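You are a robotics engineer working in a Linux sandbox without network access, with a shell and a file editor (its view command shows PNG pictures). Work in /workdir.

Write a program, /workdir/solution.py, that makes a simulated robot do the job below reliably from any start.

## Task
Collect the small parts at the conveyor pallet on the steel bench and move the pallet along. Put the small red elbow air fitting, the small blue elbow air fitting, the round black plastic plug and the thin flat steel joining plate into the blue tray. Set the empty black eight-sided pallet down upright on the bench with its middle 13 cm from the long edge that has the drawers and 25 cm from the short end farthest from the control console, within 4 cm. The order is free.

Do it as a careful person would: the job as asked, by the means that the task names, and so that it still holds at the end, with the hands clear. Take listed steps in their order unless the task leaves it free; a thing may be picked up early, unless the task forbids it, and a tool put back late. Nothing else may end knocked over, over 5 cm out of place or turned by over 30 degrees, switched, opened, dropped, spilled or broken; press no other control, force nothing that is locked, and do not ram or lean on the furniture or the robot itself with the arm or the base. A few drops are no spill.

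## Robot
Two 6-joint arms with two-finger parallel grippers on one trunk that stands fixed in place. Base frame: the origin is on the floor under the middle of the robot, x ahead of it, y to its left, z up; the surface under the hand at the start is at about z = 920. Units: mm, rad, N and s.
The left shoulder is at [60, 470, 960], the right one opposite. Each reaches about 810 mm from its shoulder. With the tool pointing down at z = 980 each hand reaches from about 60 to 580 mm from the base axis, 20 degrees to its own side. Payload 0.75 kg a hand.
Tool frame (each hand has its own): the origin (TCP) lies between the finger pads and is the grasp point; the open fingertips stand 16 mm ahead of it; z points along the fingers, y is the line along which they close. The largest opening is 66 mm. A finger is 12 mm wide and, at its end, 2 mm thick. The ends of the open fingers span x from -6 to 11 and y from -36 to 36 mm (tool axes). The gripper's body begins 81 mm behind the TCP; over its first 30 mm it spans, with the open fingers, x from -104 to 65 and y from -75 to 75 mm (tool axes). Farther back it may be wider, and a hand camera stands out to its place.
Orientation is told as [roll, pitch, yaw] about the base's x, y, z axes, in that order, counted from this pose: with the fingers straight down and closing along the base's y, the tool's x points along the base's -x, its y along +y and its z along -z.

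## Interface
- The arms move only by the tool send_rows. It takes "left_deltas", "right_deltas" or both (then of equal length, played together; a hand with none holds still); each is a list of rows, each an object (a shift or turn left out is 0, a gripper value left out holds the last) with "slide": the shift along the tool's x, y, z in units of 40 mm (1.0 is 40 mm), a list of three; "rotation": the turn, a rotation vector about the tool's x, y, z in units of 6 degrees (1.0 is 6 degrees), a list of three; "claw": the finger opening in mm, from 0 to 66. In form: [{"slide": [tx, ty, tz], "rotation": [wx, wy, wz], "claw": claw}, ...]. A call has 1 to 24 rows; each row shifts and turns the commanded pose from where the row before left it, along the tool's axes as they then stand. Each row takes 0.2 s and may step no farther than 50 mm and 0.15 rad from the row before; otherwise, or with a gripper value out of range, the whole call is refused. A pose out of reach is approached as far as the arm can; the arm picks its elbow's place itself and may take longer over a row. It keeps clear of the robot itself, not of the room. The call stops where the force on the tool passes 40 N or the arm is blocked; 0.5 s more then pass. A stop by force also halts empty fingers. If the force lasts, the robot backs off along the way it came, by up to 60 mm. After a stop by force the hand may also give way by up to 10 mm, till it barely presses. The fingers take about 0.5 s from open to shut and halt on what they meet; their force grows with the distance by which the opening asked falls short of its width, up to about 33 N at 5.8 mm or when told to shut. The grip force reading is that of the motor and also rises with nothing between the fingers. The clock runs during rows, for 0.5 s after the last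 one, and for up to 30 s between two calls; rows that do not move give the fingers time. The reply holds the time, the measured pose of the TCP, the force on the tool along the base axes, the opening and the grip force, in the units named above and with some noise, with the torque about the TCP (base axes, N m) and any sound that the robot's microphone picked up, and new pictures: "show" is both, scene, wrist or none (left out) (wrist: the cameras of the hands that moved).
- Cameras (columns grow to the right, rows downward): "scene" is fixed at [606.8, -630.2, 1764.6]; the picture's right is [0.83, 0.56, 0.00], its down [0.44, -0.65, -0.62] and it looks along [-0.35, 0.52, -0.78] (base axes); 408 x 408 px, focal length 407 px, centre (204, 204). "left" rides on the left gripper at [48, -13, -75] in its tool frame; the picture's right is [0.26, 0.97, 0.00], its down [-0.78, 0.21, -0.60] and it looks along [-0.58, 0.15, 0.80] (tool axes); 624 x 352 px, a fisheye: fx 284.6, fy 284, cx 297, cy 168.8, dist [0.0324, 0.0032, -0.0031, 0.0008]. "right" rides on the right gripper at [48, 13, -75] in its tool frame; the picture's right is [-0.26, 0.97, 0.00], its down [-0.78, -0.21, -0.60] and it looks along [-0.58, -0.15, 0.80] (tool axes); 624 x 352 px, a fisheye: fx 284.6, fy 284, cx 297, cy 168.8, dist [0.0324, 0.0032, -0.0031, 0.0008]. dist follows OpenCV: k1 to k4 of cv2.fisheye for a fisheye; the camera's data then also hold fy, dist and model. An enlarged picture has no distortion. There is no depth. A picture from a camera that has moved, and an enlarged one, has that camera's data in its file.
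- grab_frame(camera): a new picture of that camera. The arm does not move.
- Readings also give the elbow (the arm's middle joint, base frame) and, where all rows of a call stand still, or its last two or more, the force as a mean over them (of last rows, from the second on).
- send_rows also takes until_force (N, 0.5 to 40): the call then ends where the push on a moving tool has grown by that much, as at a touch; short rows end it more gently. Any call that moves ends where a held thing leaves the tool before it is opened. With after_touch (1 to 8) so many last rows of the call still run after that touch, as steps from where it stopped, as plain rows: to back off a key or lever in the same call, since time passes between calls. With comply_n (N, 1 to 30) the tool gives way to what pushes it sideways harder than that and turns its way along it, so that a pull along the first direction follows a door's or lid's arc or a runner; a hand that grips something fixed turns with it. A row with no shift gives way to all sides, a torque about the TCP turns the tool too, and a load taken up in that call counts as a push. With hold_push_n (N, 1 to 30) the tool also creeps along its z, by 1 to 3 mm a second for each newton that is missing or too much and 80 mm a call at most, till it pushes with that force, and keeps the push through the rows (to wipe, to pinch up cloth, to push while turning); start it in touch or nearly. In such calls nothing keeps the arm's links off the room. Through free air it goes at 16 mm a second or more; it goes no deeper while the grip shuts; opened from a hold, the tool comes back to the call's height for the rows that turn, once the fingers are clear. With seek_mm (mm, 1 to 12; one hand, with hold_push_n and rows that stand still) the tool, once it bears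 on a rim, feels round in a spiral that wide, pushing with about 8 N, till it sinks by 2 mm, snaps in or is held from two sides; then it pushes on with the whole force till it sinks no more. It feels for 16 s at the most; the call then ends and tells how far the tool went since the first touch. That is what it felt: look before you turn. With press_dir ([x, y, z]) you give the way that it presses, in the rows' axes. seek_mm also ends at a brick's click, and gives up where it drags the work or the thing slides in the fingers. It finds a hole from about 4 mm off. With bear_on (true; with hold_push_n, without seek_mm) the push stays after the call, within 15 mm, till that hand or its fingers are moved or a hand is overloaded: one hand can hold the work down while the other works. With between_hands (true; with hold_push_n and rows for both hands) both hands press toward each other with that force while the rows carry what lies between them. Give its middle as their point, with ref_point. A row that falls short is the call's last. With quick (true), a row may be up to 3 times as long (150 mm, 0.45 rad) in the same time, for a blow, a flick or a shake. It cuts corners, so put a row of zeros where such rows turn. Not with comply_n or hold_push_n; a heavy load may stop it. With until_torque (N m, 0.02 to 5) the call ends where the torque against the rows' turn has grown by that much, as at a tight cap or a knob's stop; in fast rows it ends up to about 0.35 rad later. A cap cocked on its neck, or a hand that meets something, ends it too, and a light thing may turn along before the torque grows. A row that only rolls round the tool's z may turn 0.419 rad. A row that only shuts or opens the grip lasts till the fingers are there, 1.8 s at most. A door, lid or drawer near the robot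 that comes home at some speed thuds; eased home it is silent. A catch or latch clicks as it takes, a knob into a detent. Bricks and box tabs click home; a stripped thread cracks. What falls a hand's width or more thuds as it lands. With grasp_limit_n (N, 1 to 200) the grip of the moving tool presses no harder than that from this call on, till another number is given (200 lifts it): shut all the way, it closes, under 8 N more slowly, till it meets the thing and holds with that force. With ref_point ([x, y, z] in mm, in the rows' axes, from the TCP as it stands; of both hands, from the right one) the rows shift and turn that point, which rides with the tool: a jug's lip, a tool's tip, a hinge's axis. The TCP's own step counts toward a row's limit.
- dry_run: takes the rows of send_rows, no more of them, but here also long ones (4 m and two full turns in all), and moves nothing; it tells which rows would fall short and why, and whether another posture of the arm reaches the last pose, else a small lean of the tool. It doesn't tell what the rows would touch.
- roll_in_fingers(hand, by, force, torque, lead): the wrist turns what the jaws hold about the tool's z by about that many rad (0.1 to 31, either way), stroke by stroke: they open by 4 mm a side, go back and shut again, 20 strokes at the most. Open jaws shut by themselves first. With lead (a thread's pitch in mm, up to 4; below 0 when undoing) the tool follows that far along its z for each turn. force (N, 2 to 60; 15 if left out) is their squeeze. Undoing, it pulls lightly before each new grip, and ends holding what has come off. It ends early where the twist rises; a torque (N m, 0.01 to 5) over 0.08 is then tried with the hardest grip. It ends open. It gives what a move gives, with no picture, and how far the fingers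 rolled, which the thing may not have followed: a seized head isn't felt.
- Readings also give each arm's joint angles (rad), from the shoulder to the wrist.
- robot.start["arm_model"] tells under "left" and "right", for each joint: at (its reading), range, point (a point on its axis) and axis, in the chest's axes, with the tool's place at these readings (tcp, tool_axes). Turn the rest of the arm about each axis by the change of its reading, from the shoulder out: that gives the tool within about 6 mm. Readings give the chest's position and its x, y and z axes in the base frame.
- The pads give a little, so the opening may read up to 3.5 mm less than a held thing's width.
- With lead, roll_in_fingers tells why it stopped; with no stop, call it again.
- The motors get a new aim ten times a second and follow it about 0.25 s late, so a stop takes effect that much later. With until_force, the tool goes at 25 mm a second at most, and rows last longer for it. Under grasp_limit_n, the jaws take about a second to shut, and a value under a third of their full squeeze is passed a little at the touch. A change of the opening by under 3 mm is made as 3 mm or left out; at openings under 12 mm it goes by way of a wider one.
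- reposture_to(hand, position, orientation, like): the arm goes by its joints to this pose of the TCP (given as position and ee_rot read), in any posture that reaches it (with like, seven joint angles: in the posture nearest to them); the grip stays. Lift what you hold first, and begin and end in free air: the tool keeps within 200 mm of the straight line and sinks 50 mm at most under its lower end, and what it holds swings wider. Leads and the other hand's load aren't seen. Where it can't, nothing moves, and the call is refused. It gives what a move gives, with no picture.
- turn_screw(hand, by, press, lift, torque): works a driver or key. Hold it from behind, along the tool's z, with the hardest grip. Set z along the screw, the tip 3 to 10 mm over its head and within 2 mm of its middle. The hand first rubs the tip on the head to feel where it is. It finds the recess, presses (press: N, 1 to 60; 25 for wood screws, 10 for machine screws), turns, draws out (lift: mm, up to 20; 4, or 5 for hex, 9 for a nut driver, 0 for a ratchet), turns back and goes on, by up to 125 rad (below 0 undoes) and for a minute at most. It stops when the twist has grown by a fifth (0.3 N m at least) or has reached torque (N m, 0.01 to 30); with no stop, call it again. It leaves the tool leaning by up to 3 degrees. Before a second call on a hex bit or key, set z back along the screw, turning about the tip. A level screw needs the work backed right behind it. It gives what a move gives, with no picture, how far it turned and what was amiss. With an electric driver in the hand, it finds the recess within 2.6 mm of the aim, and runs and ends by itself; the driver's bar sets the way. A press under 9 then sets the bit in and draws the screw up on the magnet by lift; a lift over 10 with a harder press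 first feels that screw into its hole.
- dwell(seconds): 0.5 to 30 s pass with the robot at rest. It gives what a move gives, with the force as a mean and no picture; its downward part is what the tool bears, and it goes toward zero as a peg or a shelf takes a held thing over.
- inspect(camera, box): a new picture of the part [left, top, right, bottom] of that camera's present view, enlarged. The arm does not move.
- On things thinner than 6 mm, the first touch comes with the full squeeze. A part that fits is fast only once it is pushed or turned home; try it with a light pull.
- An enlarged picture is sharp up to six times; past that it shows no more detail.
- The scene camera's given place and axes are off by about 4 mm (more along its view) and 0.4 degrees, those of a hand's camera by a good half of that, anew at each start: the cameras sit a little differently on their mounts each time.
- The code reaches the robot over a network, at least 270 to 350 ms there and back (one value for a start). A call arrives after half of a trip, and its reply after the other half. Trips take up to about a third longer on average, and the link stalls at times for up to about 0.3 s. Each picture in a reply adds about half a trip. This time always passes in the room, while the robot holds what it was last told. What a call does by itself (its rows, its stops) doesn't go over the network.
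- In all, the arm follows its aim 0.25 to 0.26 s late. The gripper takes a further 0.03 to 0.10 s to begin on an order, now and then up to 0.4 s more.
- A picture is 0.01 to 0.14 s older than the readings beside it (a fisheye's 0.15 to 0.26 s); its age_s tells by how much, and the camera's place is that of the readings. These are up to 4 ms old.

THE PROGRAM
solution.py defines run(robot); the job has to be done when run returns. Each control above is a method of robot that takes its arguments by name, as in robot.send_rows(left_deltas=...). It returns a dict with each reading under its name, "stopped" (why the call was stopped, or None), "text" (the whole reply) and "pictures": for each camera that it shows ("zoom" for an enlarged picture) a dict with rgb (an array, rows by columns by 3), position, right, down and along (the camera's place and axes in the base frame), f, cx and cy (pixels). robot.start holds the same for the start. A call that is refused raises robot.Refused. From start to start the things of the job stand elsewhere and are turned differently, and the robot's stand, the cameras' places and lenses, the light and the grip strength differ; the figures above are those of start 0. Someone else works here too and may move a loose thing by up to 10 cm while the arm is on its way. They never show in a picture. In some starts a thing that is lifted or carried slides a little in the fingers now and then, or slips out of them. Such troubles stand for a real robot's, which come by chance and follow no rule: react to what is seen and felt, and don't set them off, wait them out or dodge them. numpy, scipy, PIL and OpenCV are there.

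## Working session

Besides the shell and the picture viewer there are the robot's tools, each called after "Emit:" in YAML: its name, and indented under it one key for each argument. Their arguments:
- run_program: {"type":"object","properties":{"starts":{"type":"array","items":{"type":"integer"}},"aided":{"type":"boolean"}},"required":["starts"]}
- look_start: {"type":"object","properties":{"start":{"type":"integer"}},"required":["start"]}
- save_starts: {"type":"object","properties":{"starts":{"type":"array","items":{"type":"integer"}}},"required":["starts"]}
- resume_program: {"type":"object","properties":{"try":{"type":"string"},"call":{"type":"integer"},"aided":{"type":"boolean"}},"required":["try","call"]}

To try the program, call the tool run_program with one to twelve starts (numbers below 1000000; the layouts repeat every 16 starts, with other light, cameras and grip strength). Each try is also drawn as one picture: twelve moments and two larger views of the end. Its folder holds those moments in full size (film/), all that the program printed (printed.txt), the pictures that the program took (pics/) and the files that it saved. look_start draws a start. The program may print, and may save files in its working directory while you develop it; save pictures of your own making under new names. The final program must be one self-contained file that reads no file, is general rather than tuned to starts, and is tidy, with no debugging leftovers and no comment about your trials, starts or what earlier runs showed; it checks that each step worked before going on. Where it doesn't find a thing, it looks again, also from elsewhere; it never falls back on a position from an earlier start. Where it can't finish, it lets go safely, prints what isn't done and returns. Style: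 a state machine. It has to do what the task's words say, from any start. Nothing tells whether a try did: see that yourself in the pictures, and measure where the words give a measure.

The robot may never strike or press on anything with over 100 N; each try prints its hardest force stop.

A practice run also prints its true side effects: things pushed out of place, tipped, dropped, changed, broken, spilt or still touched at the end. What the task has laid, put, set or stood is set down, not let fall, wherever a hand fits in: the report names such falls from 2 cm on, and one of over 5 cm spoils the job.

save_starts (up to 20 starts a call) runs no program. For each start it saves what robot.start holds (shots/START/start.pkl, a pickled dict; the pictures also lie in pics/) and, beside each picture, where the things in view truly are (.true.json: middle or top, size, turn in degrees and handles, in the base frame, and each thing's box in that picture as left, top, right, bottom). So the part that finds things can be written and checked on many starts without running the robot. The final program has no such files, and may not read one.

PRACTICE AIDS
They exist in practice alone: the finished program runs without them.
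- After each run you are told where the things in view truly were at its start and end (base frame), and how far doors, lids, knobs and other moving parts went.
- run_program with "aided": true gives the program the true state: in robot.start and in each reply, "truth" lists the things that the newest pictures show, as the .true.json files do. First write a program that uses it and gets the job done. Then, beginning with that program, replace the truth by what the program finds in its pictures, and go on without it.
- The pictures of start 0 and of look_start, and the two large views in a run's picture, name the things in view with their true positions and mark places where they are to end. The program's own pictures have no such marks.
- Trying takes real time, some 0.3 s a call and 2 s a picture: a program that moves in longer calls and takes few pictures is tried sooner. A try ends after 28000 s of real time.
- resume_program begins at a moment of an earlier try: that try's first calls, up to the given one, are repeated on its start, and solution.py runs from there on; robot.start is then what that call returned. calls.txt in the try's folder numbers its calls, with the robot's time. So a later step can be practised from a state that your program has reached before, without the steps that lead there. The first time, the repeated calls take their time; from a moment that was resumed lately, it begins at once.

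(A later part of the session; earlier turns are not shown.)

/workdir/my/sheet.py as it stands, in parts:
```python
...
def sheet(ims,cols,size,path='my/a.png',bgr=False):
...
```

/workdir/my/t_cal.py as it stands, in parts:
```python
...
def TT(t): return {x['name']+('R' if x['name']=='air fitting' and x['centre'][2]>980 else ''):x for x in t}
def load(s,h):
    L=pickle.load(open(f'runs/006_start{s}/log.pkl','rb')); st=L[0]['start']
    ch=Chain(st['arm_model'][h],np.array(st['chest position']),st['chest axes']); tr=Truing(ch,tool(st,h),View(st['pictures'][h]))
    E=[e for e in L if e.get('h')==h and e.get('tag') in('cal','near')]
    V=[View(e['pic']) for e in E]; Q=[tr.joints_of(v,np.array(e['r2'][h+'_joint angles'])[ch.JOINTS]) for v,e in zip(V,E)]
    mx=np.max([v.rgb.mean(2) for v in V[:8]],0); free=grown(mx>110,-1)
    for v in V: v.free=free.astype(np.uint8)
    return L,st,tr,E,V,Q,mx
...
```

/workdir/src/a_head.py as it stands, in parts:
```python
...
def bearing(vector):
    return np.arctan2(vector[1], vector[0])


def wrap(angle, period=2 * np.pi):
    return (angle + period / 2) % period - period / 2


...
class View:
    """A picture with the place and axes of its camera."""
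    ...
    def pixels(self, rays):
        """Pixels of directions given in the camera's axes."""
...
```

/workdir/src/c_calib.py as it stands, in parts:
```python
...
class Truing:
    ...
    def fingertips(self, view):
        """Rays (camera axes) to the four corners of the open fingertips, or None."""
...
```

```bash
cd /workdir; cat src/b_tray.py src/c_calib.py; cat solution.py
```

```text
# ---------------------------------------------------------------- the tray

def blue_mask(rgb):
    red, green, blue = np.moveaxis(cv2.GaussianBlur(rgb, (0, 0), 0.7), 2, 0)
    return (blue - red > np.maximum(28, 0.19 * blue)) & (blue > green + 8)


def tray_outline(view, tray, count=90):
    """Rays (camera axes) to the rim of the blue patches that lie about the tray's pose."""
    mask = np.zeros(view.free.shape, bool)
    for blob in blobs(blue_mask(view.rgb) & (view.free > 0), 500):
        pixels = np.argwhere(blob)[::20, ::-1]
        inside = np.abs(to_local(tray, view.ground(pixels, 10))) < TRAY_HALF + 20
        if inside.all(axis=1).mean() > 0.5:
            mask |= blob
    contours = cv2.findContours(mask.astype(np.uint8), cv2.RETR_EXTERNAL, cv2.CHAIN_APPROX_NONE)[0]
    if not contours:
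        return np.zeros((0, 3))
    pixels = np.vstack(contours)[:, 0]
    clear = grown(np.pad(view.free, 1), -4)[1:-1, 1:-1]
    pixels = pixels[clear[pixels[:, 1], pixels[:, 0]]]
    return view.rays(pixels[::max(5, len(pixels) // count)])


def outline_misfit(rays, position, tray):
    """Angle by which each ray (base axes) passes outside the tray's silhouette."""
    walls = np.array([heading(tray[2] + k * np.pi / 2) for k in range(4)])
    outward = np.tile(TRAY_HALF, 2)[:, None] + TRAY_WALL[:, 0] - (walls @ (position[:2] - tray[:2]))[:, None]
    limit = np.arctan2(outward, position[2] - BENCH - TRAY_WALL[:, 1]).max(axis=1)
    across, down = rays[:, :2] @ walls.T, -rays[:, 2:]
    return (across * np.cos(limit) - down * np.sin(limit)).max(axis=1)


def find_tray(view):
    """The tray's pose (x, y, yaw) from a picture that shows most of it, or None."""
    best = None
    for blob in blobs(blue_mask(view.rgb) & (view.free > 0), 500)[:4]:
        points = view.ground(np.argwhere(blob)[::3, ::-1], 15).astype(np.float32)
        centre, size, angle = cv2.minAreaRect(points)
        if not (200 < max(size) < 400 and 120 < min(size) < 280 and centre[0] > 200):
            continue
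        for quarter in (0, 90):
            tray = np.r_[centre, np.radians(angle + quarter)]
            rays = tray_outline(view, tray, 200) @ view.axes.T
            if len(rays) < 20:
                continue

            def misfit(pose):
                return outline_misfit(rays, view.position, pose) * view.focal[0]
            for scale in (10, 1.5):
                tray = least_squares(misfit, tray, loss='cauchy', f_scale=scale, x_scale=[1, 1, 0.01]).x
            share = np.mean(np.abs(misfit(tray)) < 2.5)
            if share > 0.5 and (best is None or share > best[0]):
                best = share, tray


# ---------------------------------------------------------------- true pose of an arm

PIXEL = 1 / 284     # about the angle of one pixel of a hand's camera
TIP_CORNERS = np.array([TIP + [x, y, 0] for y in (-OPEN / 2, OPEN / 2) for x in (-5, 5)])


class Truing:
    """How an arm's true pose and its camera's differ from what the motors tell.

    The errors are six joint offsets, the sag of three joints under the arm's weight,
    a shift and a turn of the camera on its mount, and how far glare eats into an outline.
    """

    SPREAD = np.r_[[0.05] * 6, [0.015] * 3, [2.5] * 3, [0.004] * 3, 0.002]
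    USUAL = np.r_[[0.0] * 15, 0.004]
    SAGGING = [1, 2, 4]

    def __init__(self, chain, tool, view):
        self.chain = chain
        position, rot = tool
        self.mount = rot.T @ (view.position - position), rot.T @ view.axes
        self.errors = self.USUAL.copy()

    def joints_of(self, view, near):
        """The joint angles that were read when a picture was taken."""
        rot = view.axes @ self.mount[1].T
        return self.chain.inverse(view.position - rot @ self.mount[0], rot, near)

    def lever(self, q):
        """How much each sagging joint lifts the hand, as a measure of its load."""
        return self.chain.forward(q)[2][2, self.SAGGING] / 400

    def offsets(self, lever, errors):
        offsets = errors[:6].copy()
        offsets[self.SAGGING] -= errors[6:9] * lever
        return offsets

    def tool(self, q):
        """The tool's true pose at these read joint angles."""
        return self.chain.forward(q + self.offsets(self.lever(q), self.errors))[:2]

    def on_mount(self, errors):
        return self.mount[0] + errors[9:12], turn(errors[12:15]) @ self.mount[1]

    def camera(self, q, errors, lever):
        position, rot, _ = self.chain.forward(q + self.offsets(lever, errors))
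        shift, axes = self.on_mount(errors)
        return position + rot @ shift, rot @ axes

    def fit(self, sightings, tips, tray):
        """Fits the errors to the tray's outlines (joints, rays) and the fingertips' rays.

        Gives the tray's pose and the share of each outline that agrees with the fit.
        """
        prior = np.r_[self.USUAL, tray]
        spread = np.r_[self.SPREAD, 6.0, 6.0, 0.015]
        levers = [self.lever(q) for q, _ in sightings]

        def outlines(x):
            cameras = [self.camera(q, x, lever) for (q, _), lever in zip(sightings, levers)]
            return [(outline_misfit(rays @ axes.T, position, x[-3:]) + x[15]) / PIXEL
                    for (_, rays), (position, axes) in zip(sightings, cameras)]

        def misfit(x, scale):
            edges = np.concatenate(outlines(x))
            shift, axes = self.on_mount(x)
            corners = (TIP_CORNERS - shift) @ axes
            corners /= np.linalg.norm(corners, axis=1, keepdims=True)
            return np.r_[0.4 * np.sign(edges) * np.sqrt(np.log1p((edges / scale) ** 2)),
                         (corners - tips).ravel() / PIXEL, (x - prior) / spread]

        x = prior.copy()
        for scale in (30, 10, 3, 1):
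            x = least_squares(misfit, x, args=(scale,), x_scale=spread, max_nfev=25).x
        self.errors = x[:-3]
        return x[-3:], [np.mean(np.abs(edges) < 2) if len(edges) else 0 for edges in outlines(x)]

    def fingertips(self, view):
        """Rays (camera axes) to the four corners of the open fingertips, or None."""
        shift, axes = self.mount
        step = 0.2
        x, y = np.meshgrid(np.arange(-12, 20, step), np.arange(-48, 48, step))
        points = np.dstack([x, y, np.full(x.shape, TIP[2])])
        shade = cv2.GaussianBlur(sample(view.rgb.max(axis=2), view.pixels((points - shift) @ axes)), (0, 0), 1)
        corners = []
        for corner in TIP_CORNERS:
            inward = -np.sign(corner[1])
            own = y * inward < -20
            finger = np.median(shade[own & (y * inward < -43) & (np.abs(x) < 3)])
            behind = np.percentile(shade[own & (y * inward > -26)], 5)
            if behind < 1.5 * finger + 10:
                return None
            dark = grown(grown(own & (shade < (finger + behind) / 2), -3), 3)
            found = blobs(dark, 1000)
            if not found:
                return None
            reach = y * inward + x * (0.5 if corner[0] > TIP[0] else -0.25)
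            edge = points[found[0]][np.argsort(reach[found[0]])[-3:]].mean(axis=0)
            corners.append((edge - shift) @ axes)
        return corners / np.linalg.norm(corners, axis=1, keepdims=True)
import numpy as np, cv2, pickle
from scipy.spatial.transform import Rotation as Rot
R0=np.diag([-1.,1,-1])
def pose(r,h): return np.array(r[h+'_position']),Rot.from_euler('xyz',r[h+'_ee_rot']).as_matrix()@R0
def rows(p0,Ra,p1,Rb,step=25,claw=None):
    rv=Rot.from_matrix(Ra.T@Rb).as_rotvec()
    n=int(max(1,np.ceil(np.linalg.norm(p1-p0)/step),np.ceil(np.linalg.norm(rv)/0.14)))
    out=[];R=Ra
    for i in range(n):
        d={'slide':(R.T@(p1-p0)/n/40).tolist(),'rotation':(np.degrees(rv/n)/6).tolist()}
        if claw is not None: d['claw']=claw
        out.append(d); R=R@Rot.from_rotvec(rv/n).as_matrix()
    return out
class Dev:
    def __init__(s,robot):
        s.robot=robot; st=robot.start; s.log=[{'start':st}]; s.cmd={h:pose(st,h) for h in ('left','right')}
        s.truth=st.get('truth')
    def go(s,h,p,rpy=(0,0,0),pic=False,claw=None,step=25,dwell=0,**kw):
        p=np.array(p,float);R=Rot.from_euler('xyz',rpy).as_matrix()@R0
        for attempt in range(4):
            rs=rows(*s.cmd[h],p,R,claw=claw,step=step); ok=True
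            for i in range(0,len(rs),24):
                r=s.robot.send_rows(**{h+'_deltas':rs[i:i+24]},show='none',**kw)
                if r['stopped']: ok=False; print('STOP',h,p,r['stopped'][:150]); s.cmd[h]=pose(r,h); break
            if ok: s.cmd[h]=(p,R); break
            if kw: break
        e={'h':h,'cmd':s.cmd[h],'r':{k:v for k,v in r.items() if k not in('truth',)},'stopped':attempt>0 or not ok}
        if dwell:
            r=s.robot.dwell(seconds=dwell); e['r2']={k:v for k,v in r.items() if k not in('truth',)}
        if pic:
            g=s.robot.grab_frame(camera=h); e['pic']=g['pictures'][h]
        s.log.append(e); return r
    def save(s): pickle.dump(s.log,open('log.pkl','wb'))
def project(p,X):
    R=np.array([p['right'],p['down'],p['along']],float).T
    q=(np.atleast_2d(X)-p['position'])@R
    if p.get('model')=='fisheye':
        r=np.hypot(q[:,0],q[:,1])+1e-9; th=np.arctan2(r,q[:,2]); k=p['dist']
        d=th*(1+k[0]*th**2+k[1]*th**4+k[2]*th**6+k[3]*th**8)
        return np.c_[p['cx']+p['f']*d*q[:,0]/r,p['cy']+p['fy']*d*q[:,1]/r]
    return np.c_[p['cx']+p['f']*q[:,0]/q[:,2],p['cy']+p['f']*q[:,1]/q[:,2]]

import sys
def lean_rpy(yaw,az,lean):
    R=Rot.from_rotvec(np.array([np.sin(az),-np.cos(az),0])*lean)*Rot.from_euler('z',yaw)
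    return R.as_euler('xyz')
def run(robot):
    d=Dev(robot)
    T={x['name']+('R' if x.get('centre',[0,0,0])[2]>980 else ''):x for x in d.truth}
    sc=robot.start['pictures']['scene']
    def zoom(cam,pic,X,w,tag):
        u=project(pic,X)[0]; H,W=pic['rgb'].shape[:2]
        u=np.clip(u,[w,w],[W-w,H-w])
        r=robot.inspect(camera=cam,box=[int(u[0]-w),int(u[1]-w),int(u[0]+w),int(u[1]+w)]); d.log.append({'tag':tag,'pic':r['pictures']['zoom'],'cam':cam,'T':r['truth']})
    d.go('left',[220,640,1160],(0,0,0.5)); d.go('right',[220,-640,1160],(0,0,-0.5))
    d.log.append({'tag':'scene','pic':robot.grab_frame(camera='scene')['pictures']['scene']})
    for X in ([380,-400,920],[380,-220,920],[560,-400,920],[560,-220,920],T['conveyor pallet']['centre']):
        zoom('scene',sc,X,int(min(200,140*sc['f']/np.linalg.norm(X-sc['position']))),'tile')
    t=np.array(T['hub tray']['centre'])
    for h,sg in (('right',-1),('left',1)):
        S=np.array([60,470*sg]); v=t[:2]-S; az0=np.arctan2(v[1],v[0])
        for r,da,z,dy,lean in ((330,0,1180,0,0),(420,0.35,1090,-0.9,0),(470,0.1,1060,0.0,0),(540,0.0,1080,0.9,0.3),(380,-0.2,1070,1.0,0),(560,0.15,1060,-0.7,0.3),(360,0.5,1060,-0.6,-0.0),(500,0.05,1150,0.4,0.3)):
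            az=az0+sg*da; p=np.r_[S+r*np.array([np.cos(az),np.sin(az)]),z]
            d.go(h,p,lean_rpy(az+sg*dy,az,lean),pic=True,dwell=0.5); d.log[-1]['tag']='cal'
        names=('air fitting','plastic plug','joining plate') if h=='right' else ('air fittingR','conveyor pallet')
        for n in names:
            c=np.array(T[n]['centre']); v=c[:2]-S; az=np.arctan2(v[1],v[0]); lean=np.clip((np.hypot(*v)-440)/300,0,0.5)
            yaw=az if n!='joining plate' else az+(np.radians(T[n]['yaw']+90)-az+np.pi/2)%np.pi-np.pi/2
            rpy=lean_rpy(yaw,az,lean); R=Rot.from_euler('xyz',rpy).as_matrix()@R0
            for back in (140,70) if n!='conveyor pallet' else (150,):
                p=c-R@[0 if back<100 else -25,0,back]
                d.go(h,p,rpy,pic=True,dwell=0.5); d.log[-1]['tag']='near'; d.log[-1]['n']=n
                zoom(h,d.log[-1]['pic'],c,130 if n=='conveyor pallet' or back<100 else 80,'z '+n)
            d.go(h,p+[0,0,40],rpy)
        r=robot.inspect(camera=h,box=[170,20,430,200]); d.log.append({'tag':'fingers','cam':h,'pic':r['pictures']['zoom']})
        if h=='left':
            g=np.array(T['bench front strip']['top'])+[-125,1000,0] if 'bench front strip' in T else np.array([350,550,920])
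            d.go(h,[280,420,1180],(0,0,0.3),pic=True,dwell=0.5); d.log[-1]['tag']='corner'
            d.go(h,[300,480,1180],(0,0,-0.9),pic=True,dwell=0.5); d.log[-1]['tag']='corner'
            d.go(h,[330,400,1180],(0,0,1.5),pic=True,dwell=0.5); d.log[-1]['tag']='corner'
        d.go(h,[300,470*sg,1160]); d.go(h,[220,640*sg,1160],(0,0,0.5*sg))
    d.save()
```

```bash
cd /workdir; cat my/t_cal.py my/data.py my/sheet.py my/base.py my/t_rect.py
```

```text
import sys,pickle,time; sys.path.insert(0,'my')
for f in ('a_head','b_tray','c_calib'): exec(open(f'src/{f}.py').read())
from sheet import sheet
np.set_printoptions(precision=1,suppress=True,linewidth=200)
def tool(r,h): return np.array(r[h+'_position']),Rotation.from_euler('xyz',r[h+'_ee_rot']).as_matrix()@FINGERS_DOWN
def TT(t): return {x['name']+('R' if x['name']=='air fitting' and x['centre'][2]>980 else ''):x for x in t}
def load(s,h):
    L=pickle.load(open(f'runs/006_start{s}/log.pkl','rb')); st=L[0]['start']
    ch=Chain(st['arm_model'][h],np.array(st['chest position']),st['chest axes']); tr=Truing(ch,tool(st,h),View(st['pictures'][h]))
    E=[e for e in L if e.get('h')==h and e.get('tag') in('cal','near')]
    V=[View(e['pic']) for e in E]; Q=[tr.joints_of(v,np.array(e['r2'][h+'_joint angles'])[ch.JOINTS]) for v,e in zip(V,E)]
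    mx=np.max([v.rgb.mean(2) for v in V[:8]],0); free=grown(mx>110,-1)
    for v in V: v.free=free.astype(np.uint8)
    return L,st,tr,E,V,Q,mx
if __name__=='__main__':
  ims=[]
  for s in (17,22,24,30,36,43):
    for h in ('right','left'):
        L,st,tr,E,V,Q,mx=load(s,h); T=TT(st['truth']); tt=np.r_[T['hub tray']['centre'][:2],np.radians(T['hub tray']['yaw'])]
        t0=find_tray(View([e for e in L if e.get('tag')=='scene'][0]['pic']))
        O=[tray_outline(v,t0) for v in V]; lev=[tr.lever(q) for q in Q]
        def res(x,idx):
            o=[]
            for i in idx:
                c,R=tr.camera(Q[i],x[:15],lev[i]); o.append(outline_misfit(O[i]@R.T,c,x[15:])*284)
            return np.concatenate(o)
        def fit(idx):
            x=np.r_[np.zeros(15),t0]; sp=np.r_[tr.SPREAD,0.5,0.5,0.005]
            for sc in (30,10,3,1):
                def f(x):
                    r=res(x,idx); return np.r_[np.sign(r)*np.sqrt(np.log1p((r/sc)**2))*0.4,(x-np.r_[np.zeros(15),tt])/sp]
                x=least_squares(f,x,x_scale=sp).x
            return x
        t=time.time(); x=fit(range(len(V))); r=res(x,range(len(V)))
        print(s,h,'tray err',(t0-tt)[:2],'n',len(r),'med %.2f in %.2f'%(np.median(abs(r)),np.mean(abs(r)<1.5)),'dq',x[:6]*1000,'sag',x[6:9]*1000,'cam',x[9:12],x[12:15]*1000,'%.1fs'%(time.time()-t))
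        if s==int(sys.argv[1]):
            for i in range(8):
                im=V[i].rgb.copy(); im[V[i].free==0]*=0.3; ri=res(x,[i])
                for u,e in zip(V[i].pixels(O[i]),ri): cv2.circle(im,(int(u[0]),int(u[1])),2,(0,255,0) if abs(e)<0.8 else (255,0,0) if e>0 else (255,255,0),-1)
                ims.append(im)
  sheet(ims,4,(500,282))
exec(open('my/t_cal.py').read().split("if __name__")[0])
def prepare(s,h,n=8):
    L,st,tr,E,V,Q,mx=load(s,h); T=TT(st['truth']); tt=np.r_[T['hub tray']['centre'][:2],np.radians(T['hub tray']['yaw'])]
    fv=View([e for e in L if e.get('tag')=='fingers' and e['cam']==h][0]['pic']); tips=tr.fingertips(fv)
    if tips is None: print('no tips'); return None
    tray,sh=tr.fit([(q,tray_outline(v,tt)) for q,v in list(zip(Q,V))[:n]],tips,tt)
    c=(TIP_CORNERS-tr.on_mount(tr.errors)[0])@tr.on_mount(tr.errors)[1]; c/=np.linalg.norm(c,axis=1,keepdims=True)
    print(s,h,'tray',(tray-tt)*[1,1,57],'share',np.round(sh,2).min(),'sag',tr.errors[6:9]*1000,'cam',tr.errors[9:12],tr.errors[12:16]*1000,'tipres',((c-tips)*284)[:,:2].ravel())
    out=[]
    for i,e in enumerate(L):
        if e.get('tag','')[:2]=='z ' and e['cam']==h:
            v=View(e['pic']); q=tr.joints_of(v,np.array(L[i-1]['r2'][h+'_joint angles'])[tr.chain.JOINTS]); v.position,v.axes=tr.camera(q,tr.errors,tr.lever(q))
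            yy,xx=np.mgrid[:624,:624]; u=V[0].pixels(v.rays(np.dstack([xx,yy]))); u[...,1]=np.clip(u[...,1],0,351); v.free=(sample(grown(V[0].free,-2).astype(np.float32),u)>0.5).astype(np.uint8)
            t=TT(e['T'])[e['tag'][2:]]; P=np.r_[t['centre'][:2],np.radians(t['yaw'])]
            P2=np.r_[to_world(tray,to_local(tt,P[:2])),P[2]+tray[2]-tt[2]]
            out.append(dict(s=s,name=e['tag'][2:],view=v,pose=P2))
    return out
if __name__=='__main__':
    A=[]
    for s in (17,22,24,30,36,43):
        for h in ('right','left'): A+=prepare(s,h) or []
    for a in A: a['view']=a['view'].__dict__
    pickle.dump(A,open('my/near.pkl','wb'))
import cv2,numpy as np
def sheet(ims,cols,size,path='my/a.png',bgr=False):
    out=[]
    for im in ims:
        if im.ndim==2: im=np.dstack([im]*3)
        im=np.clip(im,0,255).astype(np.uint8)
        s=min(size[0]/im.shape[1],size[1]/im.shape[0]); im=cv2.resize(im,(int(im.shape[1]*s),int(im.shape[0]*s)),interpolation=cv2.INTER_AREA if s<1 else cv2.INTER_LINEAR)
        out.append(cv2.copyMakeBorder(im if bgr else im[:,:,::-1].copy(),0,size[1]-im.shape[0]+2,0,size[0]-im.shape[1]+2,0))
    while len(out)%cols: out.append(out[0]*0)
    cv2.imwrite(path,np.vstack([np.hstack(out[i:i+cols]) for i in range(0,len(out),cols)]))
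import numpy as np, cv2, pickle
from scipy.spatial.transform import Rotation as Rot
R0=np.diag([-1.,1,-1])
def pose(r,h): return np.array(r[h+'_position']),Rot.from_euler('xyz',r[h+'_ee_rot']).as_matrix()@R0
def rows(p0,Ra,p1,Rb,step=25,claw=None):
    rv=Rot.from_matrix(Ra.T@Rb).as_rotvec()
    n=int(max(1,np.ceil(np.linalg.norm(p1-p0)/step),np.ceil(np.linalg.norm(rv)/0.14)))
    out=[];R=Ra
    for i in range(n):
        d={'slide':(R.T@(p1-p0)/n/40).tolist(),'rotation':(np.degrees(rv/n)/6).tolist()}
        if claw is not None: d['claw']=claw
        out.append(d); R=R@Rot.from_rotvec(rv/n).as_matrix()
    return out
class Dev:
    def __init__(s,robot):
        s.robot=robot; st=robot.start; s.log=[{'start':st}]; s.cmd={h:pose(st,h) for h in ('left','right')}
        s.truth=st.get('truth')
    def go(s,h,p,rpy=(0,0,0),pic=False,claw=None,step=25,dwell=0,**kw):
        p=np.array(p,float);R=Rot.from_euler('xyz',rpy).as_matrix()@R0
        for attempt in range(4):
            rs=rows(*s.cmd[h],p,R,claw=claw,step=step); ok=True
            for i in range(0,len(rs),24):
                r=s.robot.send_rows(**{h+'_deltas':rs[i:i+24]},show='none',**kw)
                if r['stopped']: ok=False; print('STOP',h,p,r['stopped'][:150]); s.cmd[h]=pose(r,h); break
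            if ok: s.cmd[h]=(p,R); break
            if kw: break
        e={'h':h,'cmd':s.cmd[h],'r':{k:v for k,v in r.items() if k not in('truth',)},'stopped':attempt>0 or not ok}
        if dwell:
            r=s.robot.dwell(seconds=dwell); e['r2']={k:v for k,v in r.items() if k not in('truth',)}
        if pic:
            g=s.robot.grab_frame(camera=h); e['pic']=g['pictures'][h]
        s.log.append(e); return r
    def save(s): pickle.dump(s.log,open('log.pkl','wb'))
exec(open('my/t_cal.py').read().split("if __name__")[0])
A=pickle.load(open('my/near.pkl','rb')); ims=[]
for name,hh,half in (('air fitting',7.3,25),('air fittingR',71.3,25),('plastic plug',6,25),('joining plate',3,40),('conveyor pallet',52,50)):
    B=[a for a in A if a['name']==name]; B=B[1::2] if len(B)>6 else B
    for a in B:
        v=View.__new__(View); v.__dict__=a['view']; g=np.arange(-half,half,half/150); x,y=np.meshgrid(g,-g)
        xy=to_world(a['pose'],np.dstack([x,y])); im=sample(v.rgb,v.project(np.dstack([xy,x*0+BENCH+hh])))
        if half==50: im=255*(im/255)**0.6
        for k in range(-40,41,10):
            u=int(150+k*150/half); im[u:u+1,::4]=(0,255,0); im[::4,u:u+1]=(0,255,0)
        ims.append(im)
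sheet(ims,6,(300,300))
```

View /workdir/start0/pics/000_scene.png

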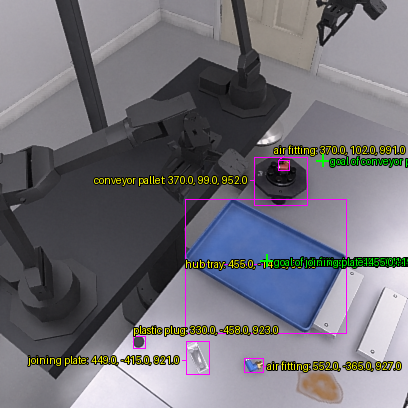

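```bash
cd /workdir; cat > my/v1.py <<'E'
exec(open('my/t_cal.py').read().split("if __name__")[0])
ims=[]
for s in (17,30,43):
    L=pickle.load(open(f'runs/006_start{s}/log.pkl','rb'))
    ims+=[e['pic']['rgb'] for e in L if e.get('tag','')[:2]=='z ']
    ims+=[e['pic']['rgb'] for e in L if e.get('tag','')=='fingers'][:1]
sheet(ims,10,(200,200))
E
python my/v1.py
```

```text
(no output)
```

View /workdir/my/a.png

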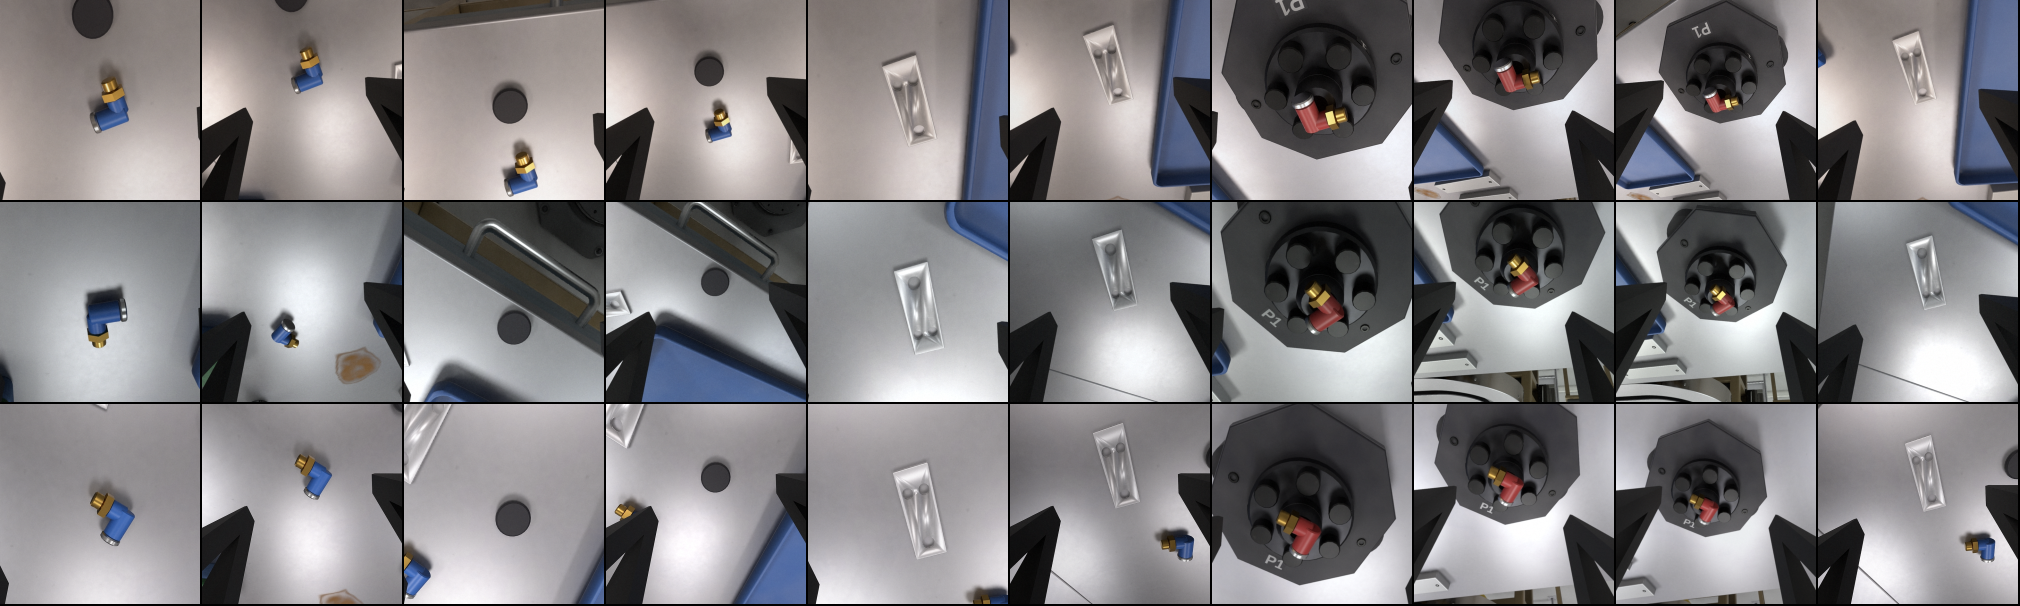

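```bash
cd /workdir; cat > my/v2.py <<'E'
exec(open('my/t_cal.py').read().split("if __name__")[0])
import json,glob
for s in range(16):
    f=sorted(glob.glob(f'shots/{s}/**/*.true.json',recursive=True)); T={}
    for g in f:
        j=json.load(open(g)); j=j if isinstance(j,list) else j.get('things',j)
        T.update(TT(j))
    o=f'{s:2d} '
    for n,S in (('plastic plug',-470),('joining plate',-470),('air fitting',-470),('air fittingR',470),('conveyor pallet',470)):
        if n not in T: o+=' -- |'; continue
        c=np.array(T[n]['centre']); v=c[:2]-[60,S]
        o+=f"{c[0]:.0f},{c[1]:.0f} r{np.hypot(*v):.0f} a{np.degrees(wrap(np.radians(T[n]['yaw'])-bearing(v),np.pi)):.0f} |"
    t=T['hub tray']; o+=f" tray {t['centre'][:2]} {t['yaw']}"
    print(o)
print(T.keys())
st=pickle.load(open('shots/0/start.pkl','rb')); print(st['arm_model']['left']['range']); print(st.keys())
E
python my/v2.py
```

```text
 0 330,-458 r270 a-85 |449,-415 r393 a52 |552,-365 r503 a-41 |370,102 r481 a76 |370,99 r483 a76 | tray [455.0, -140.0] -180.0
 1 401,-399 r348 a-10 |487,-306 r457 a77 |453,-395 r400 a-85 |436,132 r506 a36 |434,130 r505 a36 | tray [486.0, -155.0] 175.0
 2 271,-246 r308 a88 |307,-335 r281 a63 |398,-310 r374 a-75 |359,162 r429 a29 |361,164 r429 a28 | tray [405.0, -90.0] 180.0
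 3 397,-426 r340 a51 |328,-398 r278 a-15 |471,-385 r420 a-51 |427,101 r520 a25 |429,103 r520 a25 | tray [455.0, -140.0] 180.0
 4 276,-361 r242 a75 |415,-364 r370 a72 |378,-431 r320 a-39 |378,132 r464 a76 |378,129 r466 a76 | tray [405.0, -140.0] 180.0
 5 339,-366 r298 a53 |368,-316 r344 a19 |366,-245 r380 a62 |411,142 r480 a20 |413,144 r481 a20 | tray [405.0, -90.0] -180.0
 6 386,-301 r367 a-79 |462,-291 r440 a35 |605,-266 r582 a-88 |464,142 r520 a6 |467,143 r522 a6 | tray [505.0, -90.0] 180.0
 7 393,-299 r374 a-45 |440,-344 r400 a-82 |472,-261 r462 a-43 |449,229 r458 a-27 |446,229 r455 a-27 | tray [379.0, -82.0] -178.0
 8 355,-421 r299 a-34 |495,-396 r441 a-83 |463,-450 r403 a-65 |507,86 r589 a-20 |510,86 r592 a-21 | tray [455.0, -140.0] -180.0
 9 274,-333 r254 a71 |385,-360 r343 a-82 |463,-309 r434 a-10 |406,190 r445 a-72 |408,188 r448 a-72 | tray [405.0, -90.0] 180.0
10 398,-308 r375 a21 |290,-272 r303 a-65 |345,-326 r319 a-75 |424,228 r437 a-76 |426,226 r440 a-76 | tray [405.0, -90.0] 180.0
11 378,-271 r375 a-12 |342,-342 r310 a47 |436,-336 r399 a-46 |480,203 r498 a-12 |483,204 r500 a-12 | tray [405.0, -90.0] 180.0
12 523,-307 r491 a-58 |448,-368 r401 a30 |562,-394 r508 a49 |527,153 r564 a23 |529,155 r565 a23 | tray [505.0, -90.0] 180.0
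13 365,-265 r367 a-56 |342,-363 r302 a73 |498,-293 r472 a-73 |421,207 r447 a4 |418,206 r445 a4 | tray [405.0, -90.0] 180.0
14 315,-200 r371 a14 |391,-284 r380 a10 |543,-306 r510 a81 |510,211 r519 a-35 |513,211 r522 a-35 | tray [488.0, -73.0] -91.0
15 324,-276 r328 a10 |417,-226 r432 a28 |409,-300 r388 a-86 |530,236 r525 a-87 |528,239 r522 a-87 | tray [455.0, -40.0] 180.0
dict_keys(['air fittingR', 'hub tray', 'air fitting', 'plastic plug', 'joining plate', 'conveyor pallet', 'bench front strip', 'fittings drawer'])
[[-3.05433, 3.05433], [-1.81514, 1.22173], [0.0, 0.0], [0.03491, 3.10669], [-3.05433, 3.05433], [-1.8326, 2.19911], [-3.05433, 3.05433]]
dict_keys(['stopped', 'text', 't', 'left_position', 'left_ee_rot', 'left_ft_force', 'left_ft_torque', 'left_grip_width', 'left_grasp_force', 'left_joint angles', 'left_elbow', 'right_position', 'right_ee_rot', 'right_ft_force', 'right_ft_torque', 'right_grip_width', 'right_grasp_force', 'right_joint angles', 'right_elbow', 'chest position', 'chest axes', 'pictures', 'arm_model'])
```

```bash
cd /workdir; cat > my/v3.py <<'E'
exec(open('my/t_cal.py').read().split("if __name__")[0])
ims=[]
for s,h in ((17,'right'),(43,'left')):
    L,st,tr,E,V,Q,mx=load(s,h)
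    im=np.max([v.rgb for v in V],0); im=255*(im/255)**0.6
    im=cv2.resize(im,None,fx=1.5,fy=1.5)
    shift,axes=tr.mount
    for sg in (-1,1):
      for z in (16,0,-20,-40):
        for x in (-20,-10,0,10,20):
            u=V[0].pixels((np.array([x,33*sg,z])-shift)@axes)*1.5
            cv2.circle(im,(int(u[0]),int(u[1])),2,{16:(0,255,0),0:(255,0,0),-20:(255,255,0),-40:(0,255,255)}[z],-1)
    ims.append(im)
sheet(ims,2,(936,528))
E
python my/v3.py
```

```text
(no output)
```

View /workdir/my/a.png

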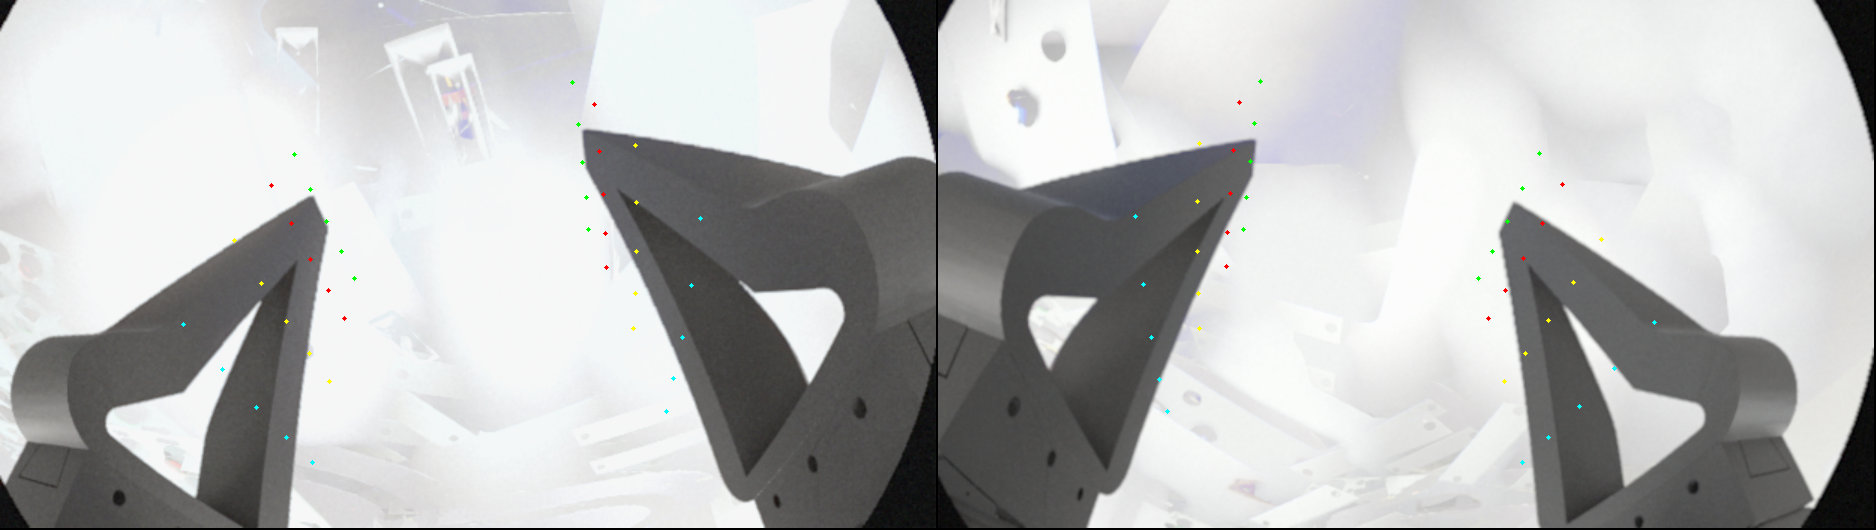

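```bash
cd /workdir; cat > my/v4.py <<'E'
exec(open('my/t_cal.py').read().split("if __name__")[0])
for s in (17,22,24,30,36,43):
  for h in ('right','left'):
    L,st,tr,E,V,Q,mx=load(s,h)
    fv=View([e for e in L if e.get('tag')=='fingers' and e['cam']==h][0]['pic']); tips=tr.fingertips(fv)
    shift,axes=tr.mount
    if tips is None: print(s,h,shift); continue
    r=tips@axes.T; P=shift+r*((16-shift[2])/r[:,2:])
    print(s,h,shift,P[:,:2].ravel())
E
python my/v4.py; cat my/t_fing.py
```

```text
17 right [ 48.1  11.9 -75.3] [ -1.2 -33.2   7.7 -33.3  -1.9  33.9   7.7  33.9]
17 left [ 47.5 -12.4 -75.3]
22 right [ 48.1  13.4 -74.9] [  1.1 -34.9  11.4 -34.7   1.7  36.1  11.5  36.3]
22 left [ 47.4 -12.8 -75. ]
24 right [ 48.1  11.9 -74.7] [  0.8 -32.6   9.3 -32.9   0.1  31.3   9.3  31.5]
24 left [ 47.6 -12.4 -75.2]
30 right [ 48.1  12.8 -75.1] [ -2.6 -32.4   6.6 -32.5  -3.7  34.9   6.1  34.9]
30 left [ 47.4 -13.1 -75. ] [ -3.5 -33.9   6.1 -33.9  -2.8  31.9   5.9  31.9]
36 right [ 48.   13.1 -74.8] [  0.2 -32.2   9.3 -32.3   0.1  33.7   9.5  33.7]
36 left [ 48.  -12.8 -75.1]
43 right [ 48.4  13.2 -75.1] [  1.8 -29.2  11.1 -29.3   1.7  38.7  11.3  38.9]
43 left [ 47.4 -12.9 -75.2]
exec(open('my/t_cal.py').read().split("if __name__")[0])
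import glob
acc={'left':[],'right':[]}; ims=[]
for f in sorted(glob.glob('runs/006_*/log.pkl')):
    L=pickle.load(open(f,'rb')); st=L[0]['start']
    for e in L:
        if e.get('tag')=='fingers':
            h=e['cam']; v=View(e['pic']); p,R=tool(st,h); v0=View(st['pictures'][h]); t=R.T@(v0.position-p); A=R.T@v0.axes
            y,x=np.meshgrid(np.arange(-50,50,0.125),np.arange(25,-20,-0.125)); X=np.stack([x,y,x*0+16],-1)
            im=sample(v.rgb,v.pixels((X-t)@A)); im=255*(im/255)**0.6
            for xx in (0,10): cv2.line(im,(0,(25-xx)*8),(800,(25-xx)*8),(255,0,0))
            for yy in (-33,33): cv2.line(im,((yy+50)*8,0),((yy+50)*8,400),(255,0,0))
            ims.append(im); print(h,t,end=';')
sheet(ims,4,(400,180))
```

```bash
cd /workdir; cat > my/v5.py <<'E'
exec(open('my/t_cal.py').read().split("if __name__")[0])
L,st,tr,E,V,Q,mx=load(17,'right'); shift,axes=tr.mount; v=V[0]
for a,b in (((840,176),(105,332)),((583,130),(313,196)),((586,168),(327,228)),((915,157),(55,338)),((745,210),(190,328)),((618,190),(296,262)),((860,408),(119,498)),((750,292),(185,391))):
    def f(p): return np.r_[v.pixels((p-shift)@axes)*1.5-a,v.pixels((p*[1,-1,1]-shift)@axes)*1.5-b]
    r=least_squares(f,np.array([5,40,-10.])); print(r.x,r.fun)
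F=np.array([[-4,-2,19],[12,-2,19],[12,5,19],[-11,-3,-62],[20,30,-38],[26,60,-45],[-10,90,-62]],float)
ims=[]
for s,h in ((17,'right'),(43,'left'),(43,'right'),(30,'left')):
    L,st,tr,E,V,Q,mx=load(s,h); shift,axes=tr.mount
    im=np.max([v.rgb for v in V],0); im=255*(im/255)**0.6
    for sg in (-1,1):
        P=(F+[0,33,0])*[1,sg,1]
        u=V[0].pixels((P-shift)@axes); cv2.polylines(im,[cv2.convexHull(u.astype(np.int32))],True,(255,0,0))
    cv2.circle(im,(297,169),305,(0,255,0))
    ims.append(im)
sheet(ims,2,(624,352))
E
python my/v5.py
```

```text
[ 17.5  60.2 -34.7] [ 0.2  0.7 -0.2 -0.9]
[ 6.9 34.7 19. ] [ 0.1  0.5 -0.2 -0.6]
[-1.9 33.8 16.3] [ 0.1  0.4 -0.1 -0.4]
[ 18.9  77.1 -35.8] [-0.1 -0.3  0.1  0.4]
[  7.5  50.6 -25.1] [ 0.4  1.8 -0.4 -2.2]
[ 1.3 35.9 -1.6] [ 0.1  0.5 -0.1 -0.5]
[ 10.3  43.3 -62.4] [-0. -0. -0.  0.]
[  9.4  40.1 -43. ] [ 0.1  0.3 -0.  -0.4]
```

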